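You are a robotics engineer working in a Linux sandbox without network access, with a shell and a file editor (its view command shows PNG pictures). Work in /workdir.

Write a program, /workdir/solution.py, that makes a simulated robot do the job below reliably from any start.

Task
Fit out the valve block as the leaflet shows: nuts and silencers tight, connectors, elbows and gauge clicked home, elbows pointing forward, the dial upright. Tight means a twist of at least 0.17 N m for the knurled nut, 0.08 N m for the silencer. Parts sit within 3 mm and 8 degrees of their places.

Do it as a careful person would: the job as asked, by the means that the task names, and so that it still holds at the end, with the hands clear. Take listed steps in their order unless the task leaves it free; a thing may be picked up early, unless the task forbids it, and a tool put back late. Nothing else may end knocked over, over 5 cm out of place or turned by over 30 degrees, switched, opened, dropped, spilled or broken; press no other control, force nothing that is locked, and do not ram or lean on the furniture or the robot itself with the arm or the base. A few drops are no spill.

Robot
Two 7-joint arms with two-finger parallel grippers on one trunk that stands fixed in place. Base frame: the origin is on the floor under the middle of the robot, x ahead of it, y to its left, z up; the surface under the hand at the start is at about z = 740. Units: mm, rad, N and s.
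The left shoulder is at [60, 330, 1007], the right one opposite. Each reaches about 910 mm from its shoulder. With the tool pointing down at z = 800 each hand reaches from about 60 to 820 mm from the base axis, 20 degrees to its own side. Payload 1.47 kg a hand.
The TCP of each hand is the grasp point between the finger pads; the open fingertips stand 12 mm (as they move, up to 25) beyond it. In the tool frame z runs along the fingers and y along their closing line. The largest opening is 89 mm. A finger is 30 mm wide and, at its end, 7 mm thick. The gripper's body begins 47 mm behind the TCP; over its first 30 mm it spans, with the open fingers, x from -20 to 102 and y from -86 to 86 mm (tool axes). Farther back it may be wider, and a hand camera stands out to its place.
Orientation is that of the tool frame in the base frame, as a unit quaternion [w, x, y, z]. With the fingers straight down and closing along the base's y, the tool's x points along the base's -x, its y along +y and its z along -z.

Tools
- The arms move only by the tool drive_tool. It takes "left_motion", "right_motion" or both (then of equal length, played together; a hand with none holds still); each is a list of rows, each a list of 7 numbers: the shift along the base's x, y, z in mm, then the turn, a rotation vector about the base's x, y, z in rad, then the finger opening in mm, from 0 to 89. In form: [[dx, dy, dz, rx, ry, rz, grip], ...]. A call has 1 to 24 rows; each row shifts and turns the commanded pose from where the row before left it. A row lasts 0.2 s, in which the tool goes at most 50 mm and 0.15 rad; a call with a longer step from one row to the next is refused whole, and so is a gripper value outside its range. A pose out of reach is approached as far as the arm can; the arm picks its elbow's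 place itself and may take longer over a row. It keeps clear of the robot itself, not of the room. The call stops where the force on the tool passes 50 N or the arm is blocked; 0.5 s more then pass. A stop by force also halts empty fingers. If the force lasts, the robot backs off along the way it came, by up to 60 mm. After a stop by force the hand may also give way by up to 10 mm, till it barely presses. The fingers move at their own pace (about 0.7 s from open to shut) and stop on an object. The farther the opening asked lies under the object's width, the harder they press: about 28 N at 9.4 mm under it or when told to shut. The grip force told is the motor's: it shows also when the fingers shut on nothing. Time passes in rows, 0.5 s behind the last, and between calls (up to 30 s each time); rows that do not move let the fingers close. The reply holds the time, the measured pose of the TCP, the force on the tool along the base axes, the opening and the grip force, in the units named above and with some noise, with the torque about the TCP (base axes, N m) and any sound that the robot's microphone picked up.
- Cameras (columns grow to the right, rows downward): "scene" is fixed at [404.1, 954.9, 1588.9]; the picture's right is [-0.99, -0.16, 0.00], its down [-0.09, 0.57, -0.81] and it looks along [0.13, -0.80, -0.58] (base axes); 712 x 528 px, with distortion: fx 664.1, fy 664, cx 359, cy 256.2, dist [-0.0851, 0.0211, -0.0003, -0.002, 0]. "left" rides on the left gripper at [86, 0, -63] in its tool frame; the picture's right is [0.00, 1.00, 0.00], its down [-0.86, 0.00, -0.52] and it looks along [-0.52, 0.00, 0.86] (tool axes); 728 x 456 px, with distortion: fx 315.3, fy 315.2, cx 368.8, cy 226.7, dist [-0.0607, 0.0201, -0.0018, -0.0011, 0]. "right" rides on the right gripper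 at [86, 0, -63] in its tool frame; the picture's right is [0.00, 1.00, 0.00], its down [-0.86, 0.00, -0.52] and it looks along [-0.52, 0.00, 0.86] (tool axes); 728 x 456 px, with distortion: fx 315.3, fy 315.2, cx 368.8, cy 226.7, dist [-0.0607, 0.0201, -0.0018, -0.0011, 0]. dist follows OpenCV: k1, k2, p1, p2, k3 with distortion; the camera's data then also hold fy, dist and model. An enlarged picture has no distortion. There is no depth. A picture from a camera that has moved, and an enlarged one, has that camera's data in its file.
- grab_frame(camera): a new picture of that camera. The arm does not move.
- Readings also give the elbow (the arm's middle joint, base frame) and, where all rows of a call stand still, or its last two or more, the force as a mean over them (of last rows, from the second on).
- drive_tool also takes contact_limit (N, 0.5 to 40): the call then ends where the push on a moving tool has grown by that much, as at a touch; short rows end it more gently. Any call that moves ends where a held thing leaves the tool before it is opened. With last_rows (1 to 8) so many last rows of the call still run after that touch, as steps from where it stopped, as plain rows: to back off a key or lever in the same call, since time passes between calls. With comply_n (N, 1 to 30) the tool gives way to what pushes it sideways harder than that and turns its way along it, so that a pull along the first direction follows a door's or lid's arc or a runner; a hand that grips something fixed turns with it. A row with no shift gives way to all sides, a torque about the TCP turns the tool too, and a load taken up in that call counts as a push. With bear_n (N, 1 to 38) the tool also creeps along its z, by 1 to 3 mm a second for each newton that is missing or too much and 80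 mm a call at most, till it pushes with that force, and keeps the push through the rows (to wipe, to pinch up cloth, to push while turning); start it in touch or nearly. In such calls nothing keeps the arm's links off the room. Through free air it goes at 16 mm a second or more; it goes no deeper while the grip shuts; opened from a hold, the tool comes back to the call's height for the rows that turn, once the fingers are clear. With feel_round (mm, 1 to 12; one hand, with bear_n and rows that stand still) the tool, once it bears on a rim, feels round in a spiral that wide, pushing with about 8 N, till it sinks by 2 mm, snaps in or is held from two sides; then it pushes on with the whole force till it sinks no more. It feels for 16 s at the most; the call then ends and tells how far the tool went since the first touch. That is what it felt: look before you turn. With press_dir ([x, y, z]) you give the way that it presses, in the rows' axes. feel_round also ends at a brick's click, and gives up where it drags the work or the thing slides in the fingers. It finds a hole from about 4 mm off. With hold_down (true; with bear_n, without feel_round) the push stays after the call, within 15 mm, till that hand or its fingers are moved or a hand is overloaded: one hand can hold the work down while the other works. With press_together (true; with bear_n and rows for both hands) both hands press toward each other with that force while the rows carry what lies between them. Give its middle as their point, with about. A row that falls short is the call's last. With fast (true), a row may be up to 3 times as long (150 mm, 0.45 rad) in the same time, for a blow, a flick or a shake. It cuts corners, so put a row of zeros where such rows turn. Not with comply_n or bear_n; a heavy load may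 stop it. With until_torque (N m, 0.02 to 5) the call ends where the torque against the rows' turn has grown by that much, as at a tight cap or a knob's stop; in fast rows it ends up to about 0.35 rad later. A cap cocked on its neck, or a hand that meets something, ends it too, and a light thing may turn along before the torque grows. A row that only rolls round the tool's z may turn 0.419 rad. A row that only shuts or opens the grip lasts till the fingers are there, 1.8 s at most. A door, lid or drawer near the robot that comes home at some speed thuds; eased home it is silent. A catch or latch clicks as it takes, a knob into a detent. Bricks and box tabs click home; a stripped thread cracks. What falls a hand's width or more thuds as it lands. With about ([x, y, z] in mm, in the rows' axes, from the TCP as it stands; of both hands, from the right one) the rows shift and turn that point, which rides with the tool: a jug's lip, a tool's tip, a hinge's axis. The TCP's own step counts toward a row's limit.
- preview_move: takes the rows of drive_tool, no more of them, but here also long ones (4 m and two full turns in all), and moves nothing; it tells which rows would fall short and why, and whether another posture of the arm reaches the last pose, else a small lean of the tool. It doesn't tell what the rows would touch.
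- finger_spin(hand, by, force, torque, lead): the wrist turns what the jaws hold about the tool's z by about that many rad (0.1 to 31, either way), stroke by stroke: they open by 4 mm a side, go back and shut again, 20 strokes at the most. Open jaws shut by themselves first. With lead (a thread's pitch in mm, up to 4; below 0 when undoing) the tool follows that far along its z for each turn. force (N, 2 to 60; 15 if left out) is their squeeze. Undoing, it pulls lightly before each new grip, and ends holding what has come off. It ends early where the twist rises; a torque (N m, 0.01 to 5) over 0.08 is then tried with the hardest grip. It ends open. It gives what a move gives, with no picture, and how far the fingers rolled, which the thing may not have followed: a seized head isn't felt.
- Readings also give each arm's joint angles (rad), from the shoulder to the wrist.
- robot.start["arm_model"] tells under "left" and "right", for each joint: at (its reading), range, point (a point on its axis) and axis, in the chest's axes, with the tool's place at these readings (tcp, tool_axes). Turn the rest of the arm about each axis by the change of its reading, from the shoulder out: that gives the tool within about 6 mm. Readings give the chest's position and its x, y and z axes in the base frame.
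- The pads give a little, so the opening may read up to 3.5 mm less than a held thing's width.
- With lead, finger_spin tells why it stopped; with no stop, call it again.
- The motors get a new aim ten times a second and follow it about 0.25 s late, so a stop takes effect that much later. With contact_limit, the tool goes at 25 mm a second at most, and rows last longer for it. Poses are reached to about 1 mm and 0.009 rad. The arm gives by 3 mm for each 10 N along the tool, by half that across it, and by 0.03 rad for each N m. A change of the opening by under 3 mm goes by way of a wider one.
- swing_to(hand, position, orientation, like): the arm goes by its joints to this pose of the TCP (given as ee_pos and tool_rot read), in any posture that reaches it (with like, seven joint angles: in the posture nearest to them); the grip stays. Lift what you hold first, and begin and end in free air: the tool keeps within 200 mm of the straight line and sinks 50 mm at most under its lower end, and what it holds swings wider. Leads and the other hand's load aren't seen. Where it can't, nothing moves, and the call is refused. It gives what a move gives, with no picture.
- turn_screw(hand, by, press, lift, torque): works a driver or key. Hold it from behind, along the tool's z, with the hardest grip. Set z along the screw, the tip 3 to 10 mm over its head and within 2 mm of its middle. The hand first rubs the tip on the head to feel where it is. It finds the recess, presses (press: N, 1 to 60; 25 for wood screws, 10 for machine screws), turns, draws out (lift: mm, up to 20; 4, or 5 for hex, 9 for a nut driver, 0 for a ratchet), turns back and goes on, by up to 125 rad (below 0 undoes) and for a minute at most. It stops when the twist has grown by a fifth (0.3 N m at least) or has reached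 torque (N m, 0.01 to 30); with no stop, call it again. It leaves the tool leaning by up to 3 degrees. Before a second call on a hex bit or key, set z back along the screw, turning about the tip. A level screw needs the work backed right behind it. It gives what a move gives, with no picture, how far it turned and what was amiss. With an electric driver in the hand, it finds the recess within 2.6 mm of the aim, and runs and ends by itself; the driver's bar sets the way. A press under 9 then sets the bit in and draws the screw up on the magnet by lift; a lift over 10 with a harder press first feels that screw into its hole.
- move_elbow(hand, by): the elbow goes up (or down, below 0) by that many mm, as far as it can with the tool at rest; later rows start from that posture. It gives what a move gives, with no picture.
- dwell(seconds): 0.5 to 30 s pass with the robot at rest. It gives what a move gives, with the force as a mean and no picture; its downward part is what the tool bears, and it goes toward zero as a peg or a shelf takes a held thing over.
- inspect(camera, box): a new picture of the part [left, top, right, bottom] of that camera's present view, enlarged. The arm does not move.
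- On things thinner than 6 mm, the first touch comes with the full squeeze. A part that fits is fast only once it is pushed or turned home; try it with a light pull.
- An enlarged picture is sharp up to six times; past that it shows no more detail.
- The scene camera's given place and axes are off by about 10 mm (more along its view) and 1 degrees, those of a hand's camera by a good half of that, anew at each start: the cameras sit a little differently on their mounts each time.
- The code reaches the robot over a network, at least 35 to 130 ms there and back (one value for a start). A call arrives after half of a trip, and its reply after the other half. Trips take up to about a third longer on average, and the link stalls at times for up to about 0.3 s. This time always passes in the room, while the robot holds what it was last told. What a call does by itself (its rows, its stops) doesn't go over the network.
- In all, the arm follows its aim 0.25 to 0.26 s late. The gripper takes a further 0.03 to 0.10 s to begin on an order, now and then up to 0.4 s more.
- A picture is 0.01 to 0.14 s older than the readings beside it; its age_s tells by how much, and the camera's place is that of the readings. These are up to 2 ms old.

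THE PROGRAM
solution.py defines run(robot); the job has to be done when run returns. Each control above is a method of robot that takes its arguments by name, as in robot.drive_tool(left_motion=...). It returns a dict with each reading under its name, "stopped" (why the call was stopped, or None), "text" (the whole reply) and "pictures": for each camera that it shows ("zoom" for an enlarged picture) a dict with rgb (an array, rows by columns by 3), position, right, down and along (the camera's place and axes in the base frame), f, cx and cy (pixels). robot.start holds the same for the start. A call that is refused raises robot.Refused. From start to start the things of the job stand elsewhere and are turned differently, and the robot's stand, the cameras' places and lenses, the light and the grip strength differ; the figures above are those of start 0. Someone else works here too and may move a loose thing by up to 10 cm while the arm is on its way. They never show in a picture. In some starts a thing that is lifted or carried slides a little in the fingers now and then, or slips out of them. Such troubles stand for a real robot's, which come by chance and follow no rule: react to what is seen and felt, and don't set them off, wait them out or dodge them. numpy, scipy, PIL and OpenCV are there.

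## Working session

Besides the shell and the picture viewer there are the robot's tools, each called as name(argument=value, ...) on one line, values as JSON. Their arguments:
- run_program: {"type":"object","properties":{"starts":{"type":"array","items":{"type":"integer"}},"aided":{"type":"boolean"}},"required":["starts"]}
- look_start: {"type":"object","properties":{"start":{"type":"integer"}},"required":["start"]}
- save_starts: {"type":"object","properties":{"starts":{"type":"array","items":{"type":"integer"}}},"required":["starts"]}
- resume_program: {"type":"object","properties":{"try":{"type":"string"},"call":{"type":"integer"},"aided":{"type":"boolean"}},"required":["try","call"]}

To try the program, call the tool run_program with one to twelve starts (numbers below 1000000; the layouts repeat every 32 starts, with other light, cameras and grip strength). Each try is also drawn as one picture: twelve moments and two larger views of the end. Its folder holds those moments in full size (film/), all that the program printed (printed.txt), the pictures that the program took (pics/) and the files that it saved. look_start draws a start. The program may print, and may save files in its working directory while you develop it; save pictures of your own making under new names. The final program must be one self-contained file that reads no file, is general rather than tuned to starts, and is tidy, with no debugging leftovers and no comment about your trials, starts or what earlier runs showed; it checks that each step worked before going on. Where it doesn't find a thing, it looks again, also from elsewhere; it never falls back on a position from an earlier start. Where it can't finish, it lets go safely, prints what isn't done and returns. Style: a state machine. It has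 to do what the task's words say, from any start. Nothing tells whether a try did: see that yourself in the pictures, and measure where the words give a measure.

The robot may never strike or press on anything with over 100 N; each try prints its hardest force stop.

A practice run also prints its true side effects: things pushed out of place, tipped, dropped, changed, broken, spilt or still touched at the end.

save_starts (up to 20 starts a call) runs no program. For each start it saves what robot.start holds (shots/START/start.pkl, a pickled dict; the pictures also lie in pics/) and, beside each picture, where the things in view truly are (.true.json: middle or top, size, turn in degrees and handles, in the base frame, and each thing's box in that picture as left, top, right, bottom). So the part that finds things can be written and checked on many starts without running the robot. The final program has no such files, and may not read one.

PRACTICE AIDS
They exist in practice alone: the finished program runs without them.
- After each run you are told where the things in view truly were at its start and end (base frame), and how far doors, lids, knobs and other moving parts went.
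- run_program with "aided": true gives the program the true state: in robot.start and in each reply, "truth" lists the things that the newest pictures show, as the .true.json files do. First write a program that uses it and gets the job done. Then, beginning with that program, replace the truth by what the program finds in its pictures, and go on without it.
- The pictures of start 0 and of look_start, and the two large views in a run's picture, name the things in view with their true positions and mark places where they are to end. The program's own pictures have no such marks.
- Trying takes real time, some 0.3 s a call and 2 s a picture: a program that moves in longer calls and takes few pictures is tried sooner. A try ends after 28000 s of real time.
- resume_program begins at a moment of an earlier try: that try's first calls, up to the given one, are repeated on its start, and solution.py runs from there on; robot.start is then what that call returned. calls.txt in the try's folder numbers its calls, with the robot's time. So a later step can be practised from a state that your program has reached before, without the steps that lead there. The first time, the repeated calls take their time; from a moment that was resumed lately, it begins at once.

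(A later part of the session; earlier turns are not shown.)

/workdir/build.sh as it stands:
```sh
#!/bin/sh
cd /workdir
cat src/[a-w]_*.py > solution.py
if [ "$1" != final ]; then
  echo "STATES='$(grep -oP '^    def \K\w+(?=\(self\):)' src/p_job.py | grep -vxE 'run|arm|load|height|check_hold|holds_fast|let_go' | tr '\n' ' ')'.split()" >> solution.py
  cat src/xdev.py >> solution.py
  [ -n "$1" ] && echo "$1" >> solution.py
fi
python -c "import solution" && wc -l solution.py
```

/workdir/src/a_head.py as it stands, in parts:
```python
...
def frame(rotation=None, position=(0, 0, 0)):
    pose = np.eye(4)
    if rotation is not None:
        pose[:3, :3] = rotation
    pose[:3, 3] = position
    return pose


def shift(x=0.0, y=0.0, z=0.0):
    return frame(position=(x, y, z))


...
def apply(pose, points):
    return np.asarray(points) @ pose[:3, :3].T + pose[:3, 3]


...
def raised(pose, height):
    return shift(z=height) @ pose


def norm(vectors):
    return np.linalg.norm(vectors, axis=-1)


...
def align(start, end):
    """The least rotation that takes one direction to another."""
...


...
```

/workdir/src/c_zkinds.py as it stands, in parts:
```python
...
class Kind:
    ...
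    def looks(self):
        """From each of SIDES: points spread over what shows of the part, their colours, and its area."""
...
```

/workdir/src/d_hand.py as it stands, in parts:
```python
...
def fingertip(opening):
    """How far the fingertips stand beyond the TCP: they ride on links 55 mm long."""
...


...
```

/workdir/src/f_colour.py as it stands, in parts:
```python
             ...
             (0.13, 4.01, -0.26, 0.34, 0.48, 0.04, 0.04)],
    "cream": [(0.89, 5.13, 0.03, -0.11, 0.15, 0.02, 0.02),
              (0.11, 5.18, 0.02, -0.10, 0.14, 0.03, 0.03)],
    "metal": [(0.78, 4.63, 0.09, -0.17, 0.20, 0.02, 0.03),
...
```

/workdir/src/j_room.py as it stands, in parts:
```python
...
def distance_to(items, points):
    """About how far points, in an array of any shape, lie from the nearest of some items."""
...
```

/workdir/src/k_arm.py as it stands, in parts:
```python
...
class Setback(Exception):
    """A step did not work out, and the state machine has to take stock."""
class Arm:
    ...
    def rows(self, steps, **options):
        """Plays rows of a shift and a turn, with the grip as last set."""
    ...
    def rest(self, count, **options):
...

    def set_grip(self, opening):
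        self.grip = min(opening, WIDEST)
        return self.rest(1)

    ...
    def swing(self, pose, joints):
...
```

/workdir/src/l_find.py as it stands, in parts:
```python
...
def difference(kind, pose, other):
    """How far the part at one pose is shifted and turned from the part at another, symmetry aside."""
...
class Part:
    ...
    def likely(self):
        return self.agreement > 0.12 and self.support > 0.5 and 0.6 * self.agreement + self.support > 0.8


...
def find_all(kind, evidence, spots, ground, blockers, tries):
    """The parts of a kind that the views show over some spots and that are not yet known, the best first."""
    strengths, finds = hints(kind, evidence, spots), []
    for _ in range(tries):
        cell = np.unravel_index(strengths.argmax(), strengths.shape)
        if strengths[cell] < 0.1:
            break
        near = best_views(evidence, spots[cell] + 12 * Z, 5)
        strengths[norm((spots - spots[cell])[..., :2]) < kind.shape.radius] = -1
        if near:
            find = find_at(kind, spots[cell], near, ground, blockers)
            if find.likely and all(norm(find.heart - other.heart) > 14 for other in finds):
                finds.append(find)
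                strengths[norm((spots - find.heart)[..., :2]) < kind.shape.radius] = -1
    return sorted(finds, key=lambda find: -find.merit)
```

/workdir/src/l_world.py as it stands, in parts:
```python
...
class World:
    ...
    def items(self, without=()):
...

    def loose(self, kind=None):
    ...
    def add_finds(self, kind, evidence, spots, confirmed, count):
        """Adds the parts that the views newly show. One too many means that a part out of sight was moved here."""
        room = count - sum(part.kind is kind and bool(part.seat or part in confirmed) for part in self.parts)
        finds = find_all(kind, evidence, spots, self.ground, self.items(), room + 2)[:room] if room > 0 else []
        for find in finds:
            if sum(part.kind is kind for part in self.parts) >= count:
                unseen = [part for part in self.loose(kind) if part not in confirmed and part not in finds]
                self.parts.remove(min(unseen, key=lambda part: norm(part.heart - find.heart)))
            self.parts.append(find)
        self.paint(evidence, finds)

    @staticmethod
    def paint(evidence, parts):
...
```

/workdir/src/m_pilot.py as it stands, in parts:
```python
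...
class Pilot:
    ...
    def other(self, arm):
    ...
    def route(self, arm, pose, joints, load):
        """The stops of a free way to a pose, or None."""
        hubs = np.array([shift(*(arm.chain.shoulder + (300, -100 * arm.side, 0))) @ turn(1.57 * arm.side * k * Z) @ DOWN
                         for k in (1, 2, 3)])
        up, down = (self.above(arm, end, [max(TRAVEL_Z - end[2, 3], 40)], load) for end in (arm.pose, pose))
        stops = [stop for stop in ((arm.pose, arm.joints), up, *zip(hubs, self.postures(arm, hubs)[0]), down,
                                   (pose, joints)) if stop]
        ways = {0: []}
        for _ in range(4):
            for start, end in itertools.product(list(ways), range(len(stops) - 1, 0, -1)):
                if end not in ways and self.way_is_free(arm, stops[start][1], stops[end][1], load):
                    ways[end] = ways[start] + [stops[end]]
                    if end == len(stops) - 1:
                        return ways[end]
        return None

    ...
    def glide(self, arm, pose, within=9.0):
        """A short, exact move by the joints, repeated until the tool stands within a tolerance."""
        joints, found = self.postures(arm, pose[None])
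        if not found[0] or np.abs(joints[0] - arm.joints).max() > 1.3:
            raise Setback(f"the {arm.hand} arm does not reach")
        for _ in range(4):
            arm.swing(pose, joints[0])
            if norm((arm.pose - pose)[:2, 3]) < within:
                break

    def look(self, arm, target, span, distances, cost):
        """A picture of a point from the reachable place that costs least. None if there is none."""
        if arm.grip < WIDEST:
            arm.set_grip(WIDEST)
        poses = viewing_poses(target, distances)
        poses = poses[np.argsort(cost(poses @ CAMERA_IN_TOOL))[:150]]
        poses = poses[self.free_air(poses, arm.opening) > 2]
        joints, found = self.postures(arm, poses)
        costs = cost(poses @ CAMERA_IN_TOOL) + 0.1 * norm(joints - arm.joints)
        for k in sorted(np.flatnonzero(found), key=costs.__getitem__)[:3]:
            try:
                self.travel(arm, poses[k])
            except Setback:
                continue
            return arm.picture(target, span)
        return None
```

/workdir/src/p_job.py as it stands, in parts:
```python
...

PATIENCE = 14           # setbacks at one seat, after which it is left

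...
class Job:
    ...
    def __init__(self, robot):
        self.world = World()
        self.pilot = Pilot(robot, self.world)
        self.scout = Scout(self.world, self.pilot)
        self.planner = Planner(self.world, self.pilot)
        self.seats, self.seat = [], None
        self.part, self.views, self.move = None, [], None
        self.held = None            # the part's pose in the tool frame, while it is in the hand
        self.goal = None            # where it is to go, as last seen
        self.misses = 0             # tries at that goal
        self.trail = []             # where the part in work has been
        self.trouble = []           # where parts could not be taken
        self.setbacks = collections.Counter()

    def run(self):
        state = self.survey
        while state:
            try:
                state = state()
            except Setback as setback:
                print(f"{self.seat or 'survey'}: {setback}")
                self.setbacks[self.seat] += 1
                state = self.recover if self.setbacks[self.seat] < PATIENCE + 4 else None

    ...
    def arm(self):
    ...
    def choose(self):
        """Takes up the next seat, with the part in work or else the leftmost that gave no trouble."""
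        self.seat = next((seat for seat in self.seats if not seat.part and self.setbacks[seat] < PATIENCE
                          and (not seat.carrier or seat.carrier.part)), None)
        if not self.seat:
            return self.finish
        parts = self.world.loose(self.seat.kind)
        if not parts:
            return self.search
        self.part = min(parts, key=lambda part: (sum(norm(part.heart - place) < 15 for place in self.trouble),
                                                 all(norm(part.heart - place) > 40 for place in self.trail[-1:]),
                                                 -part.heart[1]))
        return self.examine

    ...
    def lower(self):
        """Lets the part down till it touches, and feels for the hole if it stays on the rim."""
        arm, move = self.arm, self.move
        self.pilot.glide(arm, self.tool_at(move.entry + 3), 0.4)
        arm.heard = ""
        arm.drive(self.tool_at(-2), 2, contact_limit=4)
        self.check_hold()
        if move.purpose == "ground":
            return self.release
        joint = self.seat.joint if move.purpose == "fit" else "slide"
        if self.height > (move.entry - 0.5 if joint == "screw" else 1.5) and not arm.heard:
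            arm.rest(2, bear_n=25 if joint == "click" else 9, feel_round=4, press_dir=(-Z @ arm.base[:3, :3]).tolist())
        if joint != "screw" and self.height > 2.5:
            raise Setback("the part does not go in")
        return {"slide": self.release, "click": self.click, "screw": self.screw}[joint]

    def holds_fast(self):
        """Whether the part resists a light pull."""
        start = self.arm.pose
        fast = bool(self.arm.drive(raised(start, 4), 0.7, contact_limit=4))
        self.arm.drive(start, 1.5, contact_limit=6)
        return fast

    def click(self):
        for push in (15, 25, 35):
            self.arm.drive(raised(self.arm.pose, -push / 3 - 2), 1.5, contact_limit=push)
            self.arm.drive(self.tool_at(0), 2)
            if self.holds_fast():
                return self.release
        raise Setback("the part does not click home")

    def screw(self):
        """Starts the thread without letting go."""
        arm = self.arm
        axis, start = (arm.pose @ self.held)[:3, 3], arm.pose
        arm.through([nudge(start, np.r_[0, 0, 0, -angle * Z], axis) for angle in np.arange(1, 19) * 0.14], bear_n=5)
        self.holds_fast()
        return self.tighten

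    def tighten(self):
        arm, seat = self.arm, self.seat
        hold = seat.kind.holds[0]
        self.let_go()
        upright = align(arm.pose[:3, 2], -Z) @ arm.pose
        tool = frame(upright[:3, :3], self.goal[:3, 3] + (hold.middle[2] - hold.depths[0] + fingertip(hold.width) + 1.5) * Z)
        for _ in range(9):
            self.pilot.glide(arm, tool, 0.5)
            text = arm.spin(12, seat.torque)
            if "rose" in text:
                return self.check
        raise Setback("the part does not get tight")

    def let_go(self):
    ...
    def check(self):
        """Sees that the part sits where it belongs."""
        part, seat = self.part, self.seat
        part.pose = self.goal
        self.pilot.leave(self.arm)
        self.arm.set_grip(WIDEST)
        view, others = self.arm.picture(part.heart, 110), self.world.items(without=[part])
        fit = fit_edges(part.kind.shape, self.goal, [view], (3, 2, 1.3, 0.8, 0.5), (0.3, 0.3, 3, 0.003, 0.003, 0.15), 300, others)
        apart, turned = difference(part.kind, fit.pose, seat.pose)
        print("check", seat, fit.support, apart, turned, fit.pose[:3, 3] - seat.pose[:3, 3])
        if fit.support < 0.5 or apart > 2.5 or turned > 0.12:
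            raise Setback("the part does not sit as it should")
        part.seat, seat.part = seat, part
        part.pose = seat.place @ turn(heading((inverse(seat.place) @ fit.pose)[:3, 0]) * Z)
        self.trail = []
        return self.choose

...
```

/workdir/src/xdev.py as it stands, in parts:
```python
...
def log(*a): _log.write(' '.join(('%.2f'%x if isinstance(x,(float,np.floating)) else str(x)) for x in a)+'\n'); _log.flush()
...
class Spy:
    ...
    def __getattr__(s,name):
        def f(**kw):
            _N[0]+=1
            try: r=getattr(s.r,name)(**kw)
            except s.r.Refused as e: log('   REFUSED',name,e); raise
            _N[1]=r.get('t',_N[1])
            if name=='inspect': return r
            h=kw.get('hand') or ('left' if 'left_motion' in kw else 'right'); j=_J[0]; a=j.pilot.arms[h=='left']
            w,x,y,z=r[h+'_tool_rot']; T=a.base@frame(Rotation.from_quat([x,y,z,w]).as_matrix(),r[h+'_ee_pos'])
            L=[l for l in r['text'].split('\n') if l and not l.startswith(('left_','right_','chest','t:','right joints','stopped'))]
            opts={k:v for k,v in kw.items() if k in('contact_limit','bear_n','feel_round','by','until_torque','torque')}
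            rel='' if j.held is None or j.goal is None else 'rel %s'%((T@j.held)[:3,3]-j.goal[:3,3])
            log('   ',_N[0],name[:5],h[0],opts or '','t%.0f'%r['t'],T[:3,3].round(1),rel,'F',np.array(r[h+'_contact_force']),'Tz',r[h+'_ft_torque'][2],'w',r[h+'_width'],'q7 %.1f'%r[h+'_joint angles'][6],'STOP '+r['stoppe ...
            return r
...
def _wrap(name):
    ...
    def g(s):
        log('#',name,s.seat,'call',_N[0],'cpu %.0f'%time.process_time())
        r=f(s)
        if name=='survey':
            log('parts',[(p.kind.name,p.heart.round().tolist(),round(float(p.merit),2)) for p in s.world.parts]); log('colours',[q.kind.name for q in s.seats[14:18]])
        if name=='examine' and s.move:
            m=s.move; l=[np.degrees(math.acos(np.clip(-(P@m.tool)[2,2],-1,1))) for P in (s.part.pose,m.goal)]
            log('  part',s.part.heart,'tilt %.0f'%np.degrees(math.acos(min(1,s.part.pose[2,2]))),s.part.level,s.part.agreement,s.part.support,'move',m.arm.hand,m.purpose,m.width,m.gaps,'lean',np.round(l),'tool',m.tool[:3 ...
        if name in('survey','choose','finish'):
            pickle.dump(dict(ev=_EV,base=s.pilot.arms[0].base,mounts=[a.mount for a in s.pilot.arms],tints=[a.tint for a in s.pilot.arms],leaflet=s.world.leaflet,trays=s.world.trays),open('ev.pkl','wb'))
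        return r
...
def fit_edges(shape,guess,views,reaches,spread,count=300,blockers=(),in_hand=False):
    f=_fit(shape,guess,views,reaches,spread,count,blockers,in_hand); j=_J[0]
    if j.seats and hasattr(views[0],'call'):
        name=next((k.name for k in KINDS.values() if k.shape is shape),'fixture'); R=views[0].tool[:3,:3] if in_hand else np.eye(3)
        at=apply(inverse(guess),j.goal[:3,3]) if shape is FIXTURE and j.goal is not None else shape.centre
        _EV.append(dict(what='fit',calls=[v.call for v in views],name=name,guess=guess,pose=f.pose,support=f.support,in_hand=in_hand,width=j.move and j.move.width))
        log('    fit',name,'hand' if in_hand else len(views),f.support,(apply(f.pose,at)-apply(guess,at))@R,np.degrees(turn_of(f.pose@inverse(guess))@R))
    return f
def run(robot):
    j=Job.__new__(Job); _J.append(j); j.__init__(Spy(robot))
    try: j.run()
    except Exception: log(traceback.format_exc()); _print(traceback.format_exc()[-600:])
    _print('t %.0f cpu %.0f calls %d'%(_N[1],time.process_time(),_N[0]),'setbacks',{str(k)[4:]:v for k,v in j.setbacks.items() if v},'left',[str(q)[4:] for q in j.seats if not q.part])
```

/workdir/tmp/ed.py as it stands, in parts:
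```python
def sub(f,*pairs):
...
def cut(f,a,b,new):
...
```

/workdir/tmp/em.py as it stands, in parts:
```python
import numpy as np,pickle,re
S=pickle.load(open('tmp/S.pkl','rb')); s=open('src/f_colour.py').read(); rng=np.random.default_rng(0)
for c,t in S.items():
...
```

```bash
cd /workdir; python - <<'EOF'
exec(open('/workdir/tmp/ed.py').read())
sub('src/f_colour.py',('''    "cream": [(0.89, 5.13, 0.03, -0.11, 0.15, 0.02, 0.02),
              (0.11, 5.18, 0.02, -0.10, 0.14, 0.03, 0.03)],''','''    "cream": [(0.75, 5.13, 0.03, -0.11, 0.15, 0.02, 0.02),
              (0.10, 5.18, 0.02, -0.10, 0.14, 0.03, 0.03),
              (0.15, 4.40, 0.02, -0.15, 0.40, 0.03, 0.04)],'''))
sub('src/l_find.py',("self.support > 0.5 and 0.6 * self.agreement + self.support > 0.8\n",'''self.support > 0.62 and 0.6 * self.agreement + self.support > 0.85

    def intrudes(self, items):
        """Whether its body would stand inside something else."""
        points = self.kind.looks[0].reshape(-1, 3)[::37]
        return (distance_to(items, apply(self.pose, points[points[:, 2] > 0])) < -2.5).mean() > 0.03
'''),
("if find.likely and all(norm(find.heart - other.heart) > 14 for other in finds):","if find.likely and not find.intrudes(blockers + [other.item for other in finds]):"))
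sub('src/l_world.py',('''            if sum(part.kind is kind for part in self.parts) >= count:
                unseen''','''            if sum(part.kind is kind for part in self.parts) >= count:
                if find.support < 0.75:
                    continue
                unseen'''),("        self.paint(evidence, finds)\n","        self.paint(evidence, [find for find in finds if find in self.parts])\n"))
cut('src/m_pilot.py','        for _ in range(4):\n            arm.swing(pose, joints[0])','    def look(','''        arm.swing(pose, joints[0])
        for share in (0.0, 0.7, 0.7):
            if norm((arm.pose - pose)[:2, 3]) > within:
                arm.swing(shift(*share * (arm.aim - arm.pose)[:3, 3]) @ pose, joints[0])
        arm.aim = pose

''')
sub('src/p_job.py',("PATIENCE = 14           # setbacks at one seat, after which it is left","PATIENCE = 24           # moves and setbacks at one seat, after which it is left"),
("self.setbacks = collections.Counter()","self.effort = collections.Counter()"),
("self.setbacks[self.seat] += 1","self.effort[self.seat] += 1"),("self.setbacks[self.seat] < PATIENCE + 4","self.effort[self.seat] < PATIENCE + 6"),
("self.setbacks[seat] < PATIENCE","self.effort[seat] < PATIENCE"),
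("        parts = self.world.loose(self.seat.kind)\n        if not parts:","        self.effort[self.seat] += 1\n        parts = self.world.loose(self.seat.kind)\n        if not parts:"),
('''arm.rest(2, bear_n=25 if joint == "click" else 9, feel_round=4, press_dir=(-Z @ arm.base[:3, :3]).tolist())''','''arm.press(2, 20 if joint == "click" else 9, feel_round=4)'''),
('''        self.holds_fast()
        return self.tighten''','''        return self.tighten'''),
('''        self.let_go()
        upright = align(arm.pose[:3, 2], -Z) @ arm.pose
        tool = frame(upright[:3, :3], self.goal[:3, 3] + (hold.middle[2] - hold.depths[0] + fingertip(hold.width) + 1.5) * Z)
        for _ in range(9):
            self.pilot.glide(arm, tool, 0.5)
''','''        height = self.height
        self.let_go()
        upright = align(arm.pose[:3, 2], -Z) @ arm.pose
        tool = frame(upright[:3, :3], self.goal[:3, 3] + (hold.middle[2] - hold.depths[0] + fingertip(hold.width)) * Z)
        for portion in range(7):
            self.pilot.glide(arm, raised(tool, max(height - 2 * portion - 1, 2.5)), 0.6)
'''),
("difference(part.kind, fit.pose, seat.pose)","difference(part.kind, fit.pose, frame(seat.pose[:3, :3], self.goal[:3, 3]))"))
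cut('src/p_job.py','    def holds_fast','    def screw','''    def click(self):
        """Pushes till the part is heard to snap in."""
        pushes = [30, 20, 12]
        while not self.arm.heard.endswith("snap"):
            if not pushes:
                raise Setback("the part does not click home")
            self.arm.press(5, pushes.pop())
        return self.release

''')
sub('src/k_arm.py',('''    def set_grip(''','''    def press(self, count, force, **options):
        """Bears straight down for some rows."""
        return self.rest(count, bear_n=force, press_dir=(-Z @ self.base[:3, :3]).tolist(), **options)

    def set_grip('''))
sub('src/xdev.py',("            _N[0]+=1\n","            _N[0]+=1\n            if _N[0]>2200 or time.time()-_T0>_LIMIT: raise RuntimeError('dev limit')\n"),
("_EV=[]\n","_EV=[]; _T0=time.time(); _LIMIT=4200\n"),("'right joints',","'right joints','left joints',"),
("'STOP '+r['stopped'] if","'STOP '+re.sub(r'stopped in | \\(.* hand\\)|the force on the tool changed.*','',r['stopped']) if"),
("dict(ev=_EV,","dict(ev=_EV,start={k:v for k,v in s.pilot.arms[0].robot.start.items() if k!='pictures'},"),
("""'setbacks',{str(k)[4:]:v for k,v in j.setbacks.items() if v}""","""'effort',{str(k)[4:].replace(' at y = ',''):v for k,v in j.effort.items() if v>2}"""),
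("    if j.seats and hasattr(views[0],'call'):","    if j.seats and hasattr(views[0],'call') and (f.support>0.6 or _S[0] not in('examine','search','recover')):"),
("        r=f(s)\n","        _S[0]=name; r=f(s)\n"),("_J=[];","_J=[]; _S=[''];"))
EOF
./build.sh; sh tmp/all.sh; rm -rf runs/014_start0/pics/[0-9][0-9][0-9][0-9][0-9]_* runs/014_start0/pics/[2-9][0-9][0-9][0-9]_*
```

```text
2208 solution.py
0 3.4 8.2  |coi |gau |nut |red |blu 46/70~97 |sil |con
2 2.9 6.5  |coi |gau |nut |red 55/97~101 |blu |sil |con
3 2.9 7.0  |coi |gau |nut |red |blu 61/90~79 |sil |con
4 2.8 5.4  |coi |gau |nut |red |blu |sil |con
5 2.9 6.0  |coi |gau |nut |red 23/76 |blu |sil |con
6 3.3 8.0  |coi |gau 87/90~51 |nut |red |blu |sil |con
7 2.7 5.8  |coi |gau |nut |red 67/88~104 |blu |sil |con
8 2.9 6.4  |coi |gau |nut |red 44/87~94 |blu |sil |con
9 3.5 5.3  |coi 68/91~0 |gau |nut |red |blu 56/78~94 |sil |con
10 2.8 6.1  |coi |gau |nut |red |blu 65/78~79 |sil 86/94~46 |con
11 2.9 5.6  |coi |gau |nut |red |blu |sil |con
```

run_program(starts=[0,4,6,8])

```text
start 0: the program ran to its end; ended at 2275 s after 1103 calls; force stops 0; side effects: none; picture: runs/015_start0/film.png
truly, at the start (base frame, mm): solenoid coil middle [550.0, 242.0, 757.0], turned 46.0 degrees; solenoid coil middle [751.0, -59.0, 757.0], turned -166.0 degrees; solenoid coil middle [550.0, 76.0, 761.0], turned 97.0 degrees; solenoid coil middle [586.0, 0.0, 757.0], turned 10.0 degrees; knurled nut middle [594.0, -444.0, 750.0], turned -141.0 degrees; coil connector middle [596.0, -253.0, 754.0], turned 47.0 degrees; blue elbow middle [447.0, 88.0, 747.0], turned -148.0 degrees; knurled nut middle [451.0, -415.0, 746.0], turned 151.0 degrees; coil connector middle [513.0, -442.0, 758.0], turned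 -109.0 degrees; red elbow middle [456.0, -313.0, 747.0], turned -25.0 degrees; knurled nut middle [754.0, -494.0, 746.0], turned -137.0 degrees; coil connector middle [829.0, -420.0, 754.0], turned 65.0 degrees; blue elbow middle [734.0, 88.0, 754.0], turned 0.0 degrees; knurled nut middle [615.0, -508.0, 746.0], turned -115.0 degrees; coil connector middle [484.0, -505.0, 754.0], turned -135.0 degrees; red elbow middle [451.0, -259.0, 747.0], turned -93.0 degrees
truly, at the end (base frame, mm): solenoid coil middle [685.0, -59.0, 787.0], turned -90.0 degrees; solenoid coil middle [685.0, -221.0, 787.0], turned -90.0 degrees; solenoid coil middle [685.0, -113.0, 787.0], turned -90.0 degrees; solenoid coil middle [684.0, -167.0, 787.0], turned -91.0 degrees; knurled nut middle [698.0, -113.0, 810.0], turned -77.0 degrees; coil connector middle [668.0, -59.0, 797.0], turned 90.0 degrees; blue elbow middle [628.0, -59.0, 778.0], turned -90.0 degrees; knurled nut middle [698.0, -59.0, 810.0], turned -169.0 degrees; coil connector middle [667.0, -167.0, 797.0], turned -91.0 degrees; red elbow middle [628.0, -221.0, 777.0], turned -89.0 degrees; knurled nut middle [698.0, -167.0, 810.0], turned 144.0 degrees; coil connector middle [668.0, -113.0, 797.0], turned 91.0 degrees; blue elbow middle [628.0, -167.0, 778.0], turned -89.0 degrees; knurled nut middle [698.0, -221.0, 810.0], turned 161.0 degrees; coil connector middle [668.0, -221.0, 797.0], turned 179.0 degrees; red elbow middle [628.0, -113.0, 778.0], turned -90.0 degrees
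t 2275 cpu 93 calls 1103 effort {'': 3, 'silencer-130': 4, 'nut81': 3, 'connector-81': 6, 'blue elbow-27': 3} left []

start 4: the program ran to its end; ended at 3404 s after 2200 calls; force stops 0; side effects: vi elbow1 on the floor; picture: runs/015_start4/film.png
truly, at the start (base frame, mm): solenoid coil middle [450.0, 10.0, 757.0], turned -10.0 degrees; solenoid coil middle [600.0, -54.0, 757.0], turned 161.0 degrees; solenoid coil middle [675.0, 191.0, 757.0], turned -74.0 degrees; solenoid coil middle [600.0, 230.0, 757.0], turned 180.0 degrees; knurled nut middle [469.0, -424.0, 746.0], turned 167.0 degrees; coil connector middle [721.0, -352.0, 754.0], turned -165.0 degrees; blue elbow middle [555.0, 108.0, 751.0], turned -110.0 degrees; knurled nut middle [600.0, -294.0, 746.0], turned -99.0 degrees; coil connector middle [528.0, -459.0, 758.0], turned 112.0 degrees; red elbow middle [767.0, -98.0, 747.0], turned 42.0 degrees; knurled nut middle [577.0, -156.0, 746.0], turned 143.0 degrees; coil connector middle [696.0, -543.0, 754.0], turned -7.0 degrees; blue elbow middle [784.0, -206.0, 747.0], turned -58.0 degrees; knurled nut middle [424.0, -362.0, 746.0], turned 177.0 degrees; coil connector middle [461.0, -540.0, 754.0], turned -121.0 degrees; red elbow middle [575.0, -232.0, 747.0], turned 82.0 degrees
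truly, at the end (base frame, mm): solenoid coil middle [685.0, -163.0, 787.0], turned -90.0 degrees; solenoid coil middle [684.0, -217.0, 787.0], turned -89.0 degrees; solenoid coil middle [685.0, -108.0, 787.0], turned -90.0 degrees; solenoid coil middle [685.0, -270.0, 787.0], turned -89.0 degrees; knurled nut middle [698.0, -271.0, 810.0], turned -153.0 degrees; coil connector middle [721.0, -352.0, 754.0], turned -165.0 degrees; blue elbow middle [628.0, -109.0, 778.0], turned -89.0 degrees; knurled nut middle [698.0, -163.0, 810.0], turned -97.0 degrees; coil connector middle [528.0, -459.0, 758.0], turned 112.0 degrees; red elbow middle [290.0, -251.0, 13.0], turned -166.0 degrees; knurled nut middle [698.0, -109.0, 810.0], turned 14.0 degrees; coil connector middle [696.0, -543.0, 754.0], turned -7.0 degrees; blue elbow middle [526.0, -252.0, 767.0], turned -91.0 degrees; knurled nut middle [698.0, -217.0, 810.0], turned 162.0 degrees; coil connector middle [461.0, -540.0, 754.0], turned -121.0 degrees; red elbow middle [516.0, -174.0, 767.0], turned 119.0 degrees
^^^^^^^^^^^^^^^^^^^^^^^^^^^^^^^^^^^^^^^^^
  File "solution.py", line 1095, in drive
    stopped = self.rows([way / count] * min(24, count - done), **options)
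  File "solution.py", line 1071, in rows
    stopped = self.note(self.robot.drive_tool(**{self.hand + "_motion": motion}, **options))
                        ~~~~~~~~~~~~~~~~~~~~~^^^^^^^^^^^^^^^^^^^^^^^^^^^^^^^^^^^^^^^^^^^^^^
  File "solution.py", line 2161, in f
    if _N[0]>2200 or time.time()-_T0>_LIMIT: raise RuntimeError('dev limit')
                                             ^^^^^^^^^^^^^^^^^^^^^^^^^^^^^^^
RuntimeError: dev limit

t 3404 cpu 126 calls 2201 effort {'coil81': 5, 'connector81': 24, 'connector27': 24, 'connector-27': 24, 'connector-81': 24, 'blue elbow81': 5, 'red elbow27': 24, 'blue elbow-27': 24, 'red elbow-81': 16} left ['connector at y = 81', 'connector at y = 27', 'connector at y = -27', 'connector at y = -81', 'red elbow at y = 27', 'blue elbow at y = -27', 'red elbow at y = -81', 'gauge at y = 130']

start 6: the program ran to its end; ended at 2295 s after 1388 calls; force stops 0; side effects: vi elbow1 on the floor; picture: runs/015_start6/film.png
truly, at the start (base frame, mm): solenoid coil middle [522.0, 258.0, 757.0], turned 28.0 degrees; solenoid coil middle [471.0, 168.0, 761.0], turned 86.0 degrees; solenoid coil middle [375.0, 225.0, 757.0], turned 154.0 degrees; solenoid coil middle [429.0, -122.0, 757.0], turned 35.0 degrees; knurled nut middle [598.0, -136.0, 746.0], turned -18.0 degrees; coil connector middle [600.0, -269.0, 754.0], turned 105.0 degrees; blue elbow middle [620.0, -35.0, 747.0], turned -12.0 degrees; knurled nut middle [303.0, -413.0, 746.0], turned 21.0 degrees; coil connector middle [321.0, -309.0, 754.0], turned 92.0 degrees; red elbow middle [302.0, -151.0, 747.0], turned -101.0 degrees; knurled nut middle [551.0, -503.0, 746.0], turned 80.0 degrees; coil connector middle [287.0, -350.0, 754.0], turned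 102.0 degrees; blue elbow middle [550.0, 149.0, 751.0], turned 66.0 degrees; knurled nut middle [638.0, -403.0, 746.0], turned 88.0 degrees; coil connector middle [439.0, -298.0, 754.0], turned 16.0 degrees; red elbow middle [295.0, -249.0, 747.0], turned -28.0 degrees
truly, at the end (base frame, mm): solenoid coil middle [535.0, -58.0, 787.0], turned -90.0 degrees; solenoid coil middle [420.0, -195.0, 755.0], turned 74.0 degrees; solenoid coil middle [535.0, -113.0, 787.0], turned -90.0 degrees; solenoid coil middle [370.0, 293.0, 755.0], turned -15.0 degrees; knurled nut middle [548.0, -59.0, 810.0], turned -25.0 degrees; coil connector middle [519.0, -58.0, 797.0], turned 89.0 degrees; blue elbow middle [620.0, -35.0, 747.0], turned -12.0 degrees; knurled nut middle [303.0, -413.0, 746.0], turned 21.0 degrees; coil connector middle [321.0, -309.0, 754.0], turned 92.0 degrees; red elbow middle [-61.0, -430.0, 7.0], turned 54.0 degrees; knurled nut middle [551.0, -503.0, 746.0], turned 80.0 degrees; coil connector middle [287.0, -350.0, 754.0], turned 102.0 degrees; blue elbow middle [550.0, 149.0, 751.0], turned 68.0 degrees; knurled nut middle [548.0, -113.0, 810.0], turned 146.0 degrees; coil connector middle [519.0, -113.0, 797.0], turned 0.0 degrees; red elbow middle [478.0, -113.0, 778.0], turned -90.0 degrees
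t 2295 cpu 116 calls 1388 effort {'coil-27': 25, 'coil-81': 24, 'nut81': 3, 'nut27': 3, 'blue elbow81': 24, 'red elbow27': 12, 'blue elbow-27': 24, 'red elbow-81': 24, 'gauge130': 24} left ['coil at y = -27', 'coil at y = -81', 'nut at y = -27', 'nut at y = -81', 'connector at y = -27', 'connector at y = -81', 'blue elbow at y = 81', 'blue elbow at y = -27', 'red elbow at y = -81', 'gauge at y = 130']

start 8: the program ran to its end; ended at 3331 s after 2200 calls; force stops 0; side effects: vi nut1 on the floor; vi plug3 is still touched; picture: runs/015_start8/film.png
truly, at the start (base frame, mm): solenoid coil middle [540.0, -245.0, 757.0], turned 172.0 degrees; solenoid coil middle [492.0, 47.0, 761.0], turned 178.0 degrees; solenoid coil middle [544.0, 194.0, 757.0], turned 87.0 degrees; solenoid coil middle [705.0, -70.0, 757.0], turned 121.0 degrees; knurled nut middle [700.0, -285.0, 746.0], turned -58.0 degrees; coil connector middle [394.0, -480.0, 754.0], turned 63.0 degrees; blue elbow middle [396.0, -3.0, 747.0], turned 75.0 degrees; knurled nut middle [386.0, -368.0, 746.0], turned -124.0 degrees; coil connector middle [701.0, -334.0, 754.0], turned 114.0 degrees; red elbow middle [397.0, -85.0, 747.0], turned -166.0 degrees; knurled nut middle [622.0, -498.0, 750.0], turned -114.0 degrees; coil connector middle [537.0, -344.0, 754.0], turned 48.0 degrees; blue elbow middle [403.0, -294.0, 747.0], turned 178.0 degrees; knurled nut middle [548.0, -105.0, 746.0], turned 121.0 degrees; coil connector middle [490.0, -554.0, 754.0], turned -131.0 degrees; red elbow middle [578.0, 8.0, 752.0], turned -150.0 degrees
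truly, at the end (base frame, mm): solenoid coil middle [635.0, -271.0, 787.0], turned -90.0 degrees; solenoid coil middle [635.0, -163.0, 787.0], turned -90.0 degrees; solenoid coil middle [635.0, -109.0, 787.0], turned -90.0 degrees; solenoid coil middle [635.0, -217.0, 787.0], turned -89.0 degrees; knurled nut middle [660.0, -238.0, 782.0], turned 5.0 degrees; coil connector middle [618.0, -217.0, 797.0], turned 92.0 degrees; blue elbow middle [396.0, -3.0, 747.0], turned 75.0 degrees; knurled nut middle [-443.0, -14.0, 12.0], turned -63.0 degrees; coil connector middle [618.0, -109.0, 797.0], turned 2.0 degrees; red elbow middle [397.0, -85.0, 747.0], turned -166.0 degrees; knurled nut middle [648.0, -217.0, 810.0], turned -163.0 degrees; coil connector middle [618.0, -163.0, 797.0], turned 92.0 degrees; blue elbow middle [403.0, -294.0, 747.0], turned 178.0 degrees; knurled nut middle [469.0, -212.0, 772.0], turned 120.0 degrees; coil connector middle [618.0, -271.0, 797.0], turned -178.0 degrees; red elbow middle [578.0, 8.0, 752.0], turned -139.0 degrees
^^^^^^^^
  File "solution.py", line 1080, in rest
    return self.rows(np.zeros((count, 6)), **options)
           ~~~~~~~~~^^^^^^^^^^^^^^^^^^^^^^^^^^^^^^^^^
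  File "solution.py", line 1071, in rows
    stopped = self.note(self.robot.drive_tool(**{self.hand + "_motion": motion}, **options))
                        ~~~~~~~~~~~~~~~~~~~~~^^^^^^^^^^^^^^^^^^^^^^^^^^^^^^^^^^^^^^^^^^^^^^
  File "solution.py", line 2161, in f
    if _N[0]>2200 or time.time()-_T0>_LIMIT: raise RuntimeError('dev limit')
                                             ^^^^^^^^^^^^^^^^^^^^^^^^^^^^^^^
RuntimeError: dev limit

t 3331 cpu 313 calls 2201 effort {'': 26, 'coil-81': 11, 'nut81': 26, 'nut27': 25, 'nut-27': 4, 'nut-81': 24, 'connector-81': 3} left ['nut at y = 81', 'nut at y = 27', 'nut at y = -81', 'connector at y = -81', 'blue elbow at y = 81', 'red elbow at y = 27', 'blue elbow at y = -27', 'red elbow at y = -81', 'gauge at y = 130']
```

```bash
cd /workdir; cat > tmp/sb.sh <<'EOF'
#!/bin/sh
# setbacks of runs, repeated lines folded
for d in "$@"; do echo "== $d"; grep -nE '^!!|REFUSED|Error' runs/$d/log.txt | grep -v '!! check' | sed 's/!! the //; s/ at y = /@/' | awk -F: '{k=$2 $3; if(!(k in n)){o[++c]=k; f[k]=$1}; n[k]++} END{for(i=1;i<=c;i++) print f[o[i]], o[i], (n[o[i]]>1? "x" n[o[i]]:"")}' | cut -c1-150 | head -${N:-14}; done
EOF
cat > tmp/lg.sh <<'EOF'
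#!/bin/sh
sed -n "$2" runs/$1/log.txt | sed 's/ the [a-z ]* at y = -\?[0-9]* call/ call/; s/ cpu [0-9]*//; s/contact_limit/cl/; s/  */ /g; s/\[ /[/g; s/ q7 [-0-9.]*//; s/ Tz [-0-9.]*//' | cut -c1-${W:-200}
EOF
chmod +x tmp/*.sh; tmp/sb.sh 015_start0 015_start4 015_start6 015_start8
```

```text
== 015_start0
51 !! survey the leaflet cannot be read x3
308 silencer@-130 the part does not lie as it did 
446    REFUSED swing_to it found no way there; nothing moved 
660 nut@81 the part does not lie as it did 
1137 connector@-81 the part does not lie as it did 
1174 connector@-81 the part is not where it was 
== 015_start4
205 coil@81 the right arm was stopped 
639 connector@81 the part does not lie as it did x12
843 connector@27 the part does not lie as it did x12
1049 connector@-27 the part does not lie as it did x12
1253 connector@-81 the part does not lie as it did x12
1461 blue elbow@81 the part does not lie as it did 
1665    REFUSED swing_to it found no way there; nothing moved x4
1666 red elbow@27 the right arm cannot go there x4
1698 red elbow@27 the part does not lie as it did x4
3763     if _N[0]>2200 or time.time()-_T0>_LIMIT raise RuntimeError('dev limit') 
3765 RuntimeError dev limit 
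== 015_start6
249 coil@-27 the right arm was stopped 
316 coil@-27 the part does not sit in the fingers as it should x4
543 coil@-27 the part slipped out of the fingers 
578    REFUSED swing_to it found no way there; nothing moved x4
579 coil@-27 the left arm cannot go there x4
606 coil@-27 the part is not where it was x2
615 coil@-27 there is no way to take the part 
660 coil@-81 there is no way to take the part x12
774 nut@81 the part does not lie as it did 
840 nut@27 the part does not lie as it did 
992 blue elbow@81 the part does not lie as it did x12
1266 red elbow@27 the right arm was stopped 
1319 red elbow@27 the part does not go in 
1329 red elbow@27 the part does not sit in the fingers as it should x3
== 015_start8
51 !! survey the leaflet cannot be read x26
1538 coil@27 the part does not sit in the fingers as it should 
1628 coil@-81 the part does not sit in the fingers as it should x8
1785 nut@81 the part does not sit in the fingers as it should x12
1884 nut@81 there is no way to take the part x2
1907 nut@81 the right arm was stopped 
1948 nut@81 the part slipped out of the fingers 
1991 nut@81 the part does not lie as it did 
2125 nut@27 the part does not sit in the fingers as it should x20
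2403 nut@-27 the right hand is caught 
2413 nut@-27 the part does not sit in the fingers as it should x2
2491    REFUSED swing_to it found no way there; nothing moved 
2497 nut@-81 there is no way to take the part x8
3015 connector@-81 the part does not go in 
```

View /workdir/runs/015_start0/film.png

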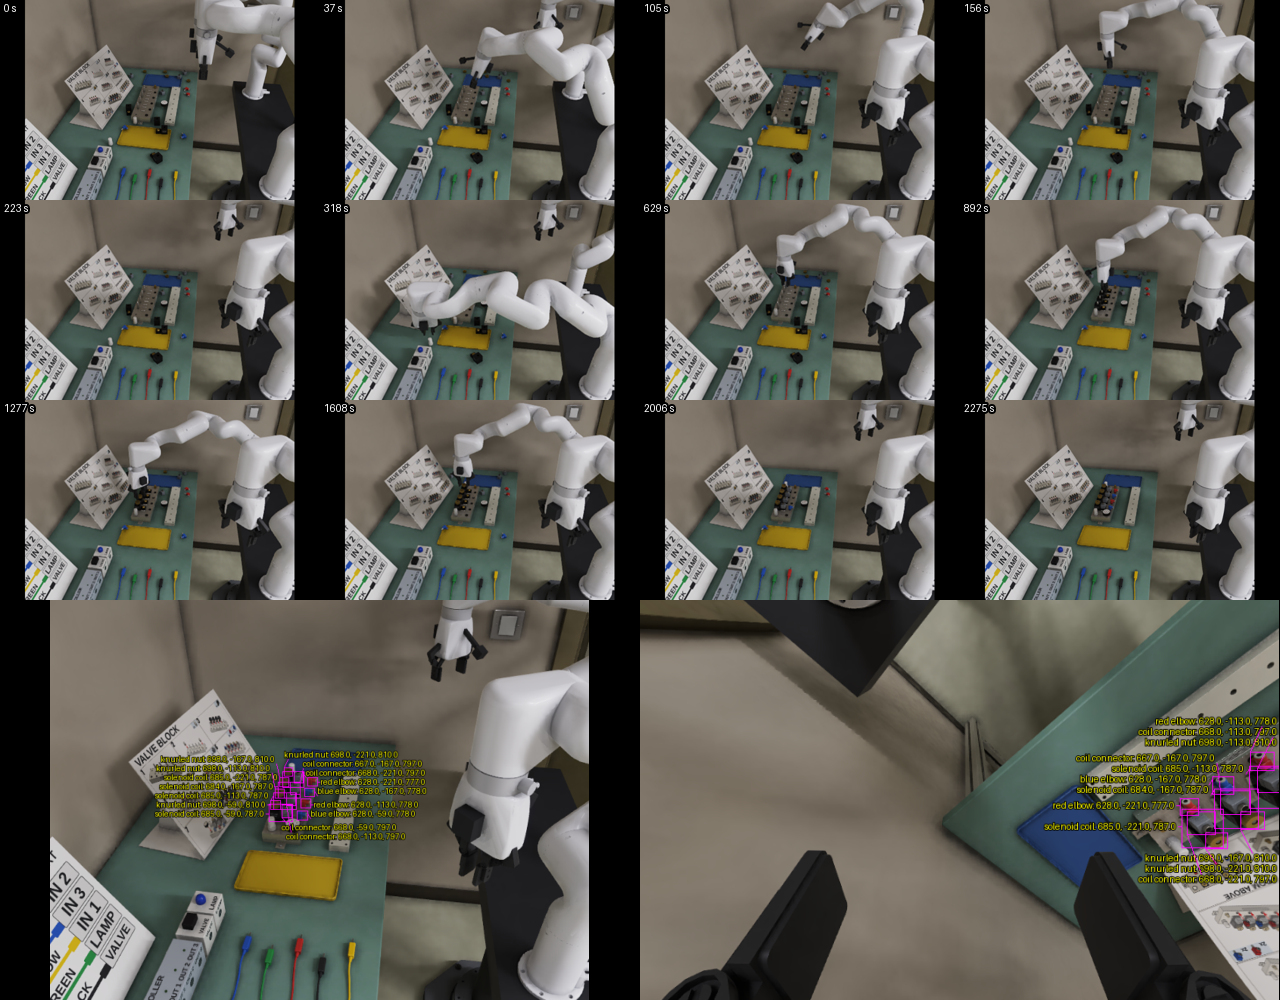

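```bash
cd /workdir; tmp/lg.sh 015_start4 '198,208p;1640,1668p'; echo; tmp/lg.sh 015_start6 '243,251p;300,318p;1258,1268p'; grep -h "was stopped" runs/015*/log.txt | cut -c1-250
```

```text
 138 swing r t400 [-147.1 17.9 55.2] F [-0.4 0.2 -0.2] w 41.70 
 139 drive r {'cl': 5} t402 [-148.2 18. 26.5] F [-0.4 -0.1 0. ] w 41.70 
 140 drive r t403 [-148.3 17.9 26.7] F [-0.4 -0.6 0.1] w 30.00 
 141 drive r {'cl': 15} t404 [-148. 17.3 34.4] rel [-174.21 -67.08 -2.6 ] F [-0.4 -0.1 -0.8] w 30.00 
 142 swing r t405 [-147.8 17.8 87.4] rel [-173.89 -66.42 50.4 ] F [-0.1 0.2 0.5] w 30.50 
# carry call 142
 143 swing r t406 [-136.1 21.9 89.5] rel [-162.12 -62.27 52.48] F [-0.3 0.2 -0.3] w 0.10 STOP stopped: the held thing left the tool; the commanded pose is now the measured one 
!! the coil at y = 81: the right arm was stopped: stopped (right hand): the held thing left the tool; the commanded pose is now the measured one
# recover call 143
 144 drive r t408 [-136.2 20.9 89.8] F [-0.7 -0.2 0.2] w 88.70 
 145 swing r t409 [-101.2 57.4 212. ] F [0.5 0.5 0.3] w 88.70 
 pic 958 r eye [-89. 97. 156.] at [-150. 22. -4.]
 959 swing r t2006 [-144.5 17.5 86.9] F [0. -0.3 -0.2] w 88.70 
 pic 960 r eye [-75. -40. 156.] at [-150. 22. -4.]
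 fit red elbow 2 0.84 [-0.6 0.46 0.48] [-0. 0. 0.55]
 fit red elbow 2 0.87 [0.08 -0.16 -0. ] [-0. 0. -0.26]
 fit red elbow 2 0.87 [-0.02 0.01 0.13] [0.09 3.37 0.13]
 fit red elbow 2 0.85 [0.04 -0.02 0.09] [0.18 3.42 -0.06]
 fit red elbow 2 0.73 [0.54 0.81 0.87] [-0.08 0.78 0.21]
 part [-150.42 22.13 -3. ] tilt 90 True 0.50 0.87 move right hole 26.60 (6.0, 6.0) lean [45. 45.] tool [-6.3 22.86 25.72] goal [-150. 90. -6.]
# approach call 960
 961 drive r t2008 [-144.5 17.3 86.9] F [0.8 -0.3 -0.3] w 38.80 
 962 swing r t2010 [-146.7 8.7 135. ] F [-0.2 0.4 0.1] w 38.80 
 963 swing r t2011 [-146.1 8.2 75.6] F [0. 0. 0.1] w 38.80 
 964 swing r t2012 [-146.2 8.3 38.8] F [-0.2 0.7 0.6] w 38.80 
 pic 965 r eye [-91. -89. 23.] at [-150. 22. -3.]
 fit red elbow 1 0.97 [-1.21 2.23 0.04] [0. 0. -0.2]
 fit red elbow 3 0.85 [1.2 -2.01 0.33] [-0.01 0. 0.15]
# grasp call 965
 966 swing r t2013 [-146.8 8. 38.6] F [-0.1 0.3 0.6] w 38.80 
 967 drive r {'cl': 5} t2014 [-146.6 8.4 20.1] F [-0.1 0.3 -1.1] w 38.80 
 968 drive r t2016 [-146.5 8.2 20.3] F [1.1 -0.1 1. ] w 26.10 
 969 drive r {'cl': 15} t2017 [-147.2 9. 26.7] rel [-5.28 -55.24 9.93] F [-0.2 0.8 0.3] w 26.10 
 970 swing r t2018 [-147.7 8.9 79.5] rel [-5.72 -55.29 62.68] F [1. 0.5 -0.5] w 26.10 
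# carry call 970
 971 swing r t2020 [-309.1 -40.4 238. ] rel [-152.85 -128. 209.32] F [-0.2 0.2 0. ] w 26.10 
 REFUSED swing_to it found no way there; nothing moved
!! the red elbow at y = 27: the right arm cannot go there: it found no way there; nothing moved
# recover call 972
# carry call 972

 162 drive r {'cl': 5} t456 [-60.1 308.4 9.7] F [0.1 -0.4 0.1] w 41.70 
 163 drive r t457 [-60. 308.3 9.7] F [0.5 -0.2 -0.6] w 29.90 
 164 drive r {'cl': 15} t458 [-60.6 308.4 23.8] rel [-91.7 335.81 -12.85] F [-0.5 0.5 -0.9] w 29.90 
 165 swing r t459 [-60.4 308.1 76.4] rel [-91.51 335.45 39.75] F [0.1 0.2 0.1] w 30.60 
# carry call 165
 166 swing r t460 [-57.5 302.6 78. ] rel [-88.42 330.19 41.33] F [-0.7 -0.4 -0.6] w 0.00 STOP stopped: the held thing left the tool; the commanded pose is now the measured one 
!! the coil at y = -27: the right arm was stopped: stopped (right hand): the held thing left the tool; the commanded pose is now the measured one
# recover call 166
 167 drive r t461 [-57.2 302.5 78.4] F [-0.2 0.9 0.1] w 89.00 
 205 swing l t520 [-179.3 359.6 40.5] F [0.2 -0.5 -0.6] w 41.80 
 pic 206 l eye [-199. 449. 73.] at [-178. 351. -11.]
 fit coil 1 0.99 [-0.11 -0.9 -0.91] [-0.58 0.08 -0.12]
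 fit coil 3 0.89 [-0.05 0.86 0.63] [0.12 -0.1 0.1 ]
# grasp call 206
 207 swing l t521 [-179.3 359.7 40.7] F [0. 0.1 -0.4] w 41.80 
 208 drive l {'cl': 5} t523 [-179.2 359.5 9.6] F [-0.3 0.1 -1.4] w 41.80 
 209 drive l t525 [-178.9 359.5 9.8] F [0.4 -0.8 0.6] w 30.00 
 210 drive l {'cl': 15} t526 [-179.6 359.6 16.9] rel [-206.61 381.66 -19.26] F [-0.4 -1. -1.6] w 30.00 
 211 swing l t527 [-179.2 359.7 81.6] rel [-206.36 381.66 45.45] F [0.4 0. -1.1] w 30.00 
# carry call 211
 212 swing l t530 [24.4 -27.4 100.7] rel [-0.33 -0.45 64.39] F [0.8 1.6 -1.3] w 30.00 
 213 swing l t531 [24.9 -26.7 96.4] rel [0.15 0.26 60.08] F [0.2 0. -0.5] w 30.00 
# aim call 213
 pic 214 l eye [107. -23. 149.] at [21. -27. 39.]
 fit coil hand 0.47 [-0.34 0.19 0.09] [0.01 0.14 0.38]
!! the coil at y = -27: the part does not sit in the fingers as it should
# recover call 214
# carry call 214
# grasp call 732
 733 swing r t1443 [-230.2 -121. 16.2] F [0.4 0.4 -0.2] w 38.80 
 734 drive r {'cl': 5} t1444 [-230.4 -120.7 -2.1] F [0.2 -0.1 0.1] w 38.80 
 735 drive r t1445 [-230.4 -120.7 -2.1] F [-1. 0.2 -0.2] w 26.40 
 736 drive r {'cl': 15} t1446 [-230.2 -120.8 4.1] rel [-78.38 -134.58 -12.9 ] F [0.6 -0.6 0.8] w 26.40 
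 737 swing r t1448 [-230.6 -120.8 68.9] rel [-78.74 -134.57 51.9 ] F [0.4 -0.5 -0.7] w 26.40 
# carry call 737
 738 swing r t1449 [-159. 14. 77.1] rel [-2.81 -8.38 60.05] F [0.1 0.2 0.5] w 0.30 STOP stopped: the held thing left the tool; the commanded pose is now the measured one 
!! the red elbow at y = 27: the right arm was stopped: stopped (right hand): the held thing left the tool; the commanded pose is now the measured one
# recover call 738
 739 drive r t1451 [-158.7 13.6 77.5] F [0.2 -0.3 0. ] w 88.90 
!! the coil at y = 81: the right arm was stopped: stopped (right hand): the held thing left the tool; the commanded pose is now the measured one
!! the coil at y = -27: the right arm was stopped: stopped (right hand): the held thing left the tool; the commanded pose is now the measured one
!! the red elbow at y = 27: the right arm was stopped: stopped (right hand): the held thing left the tool; the commanded pose is now the measured one
!! the nut at y = 81: the right arm was stopped: stopped (right hand): the held thing left the tool; the commanded pose is now the measured one
```

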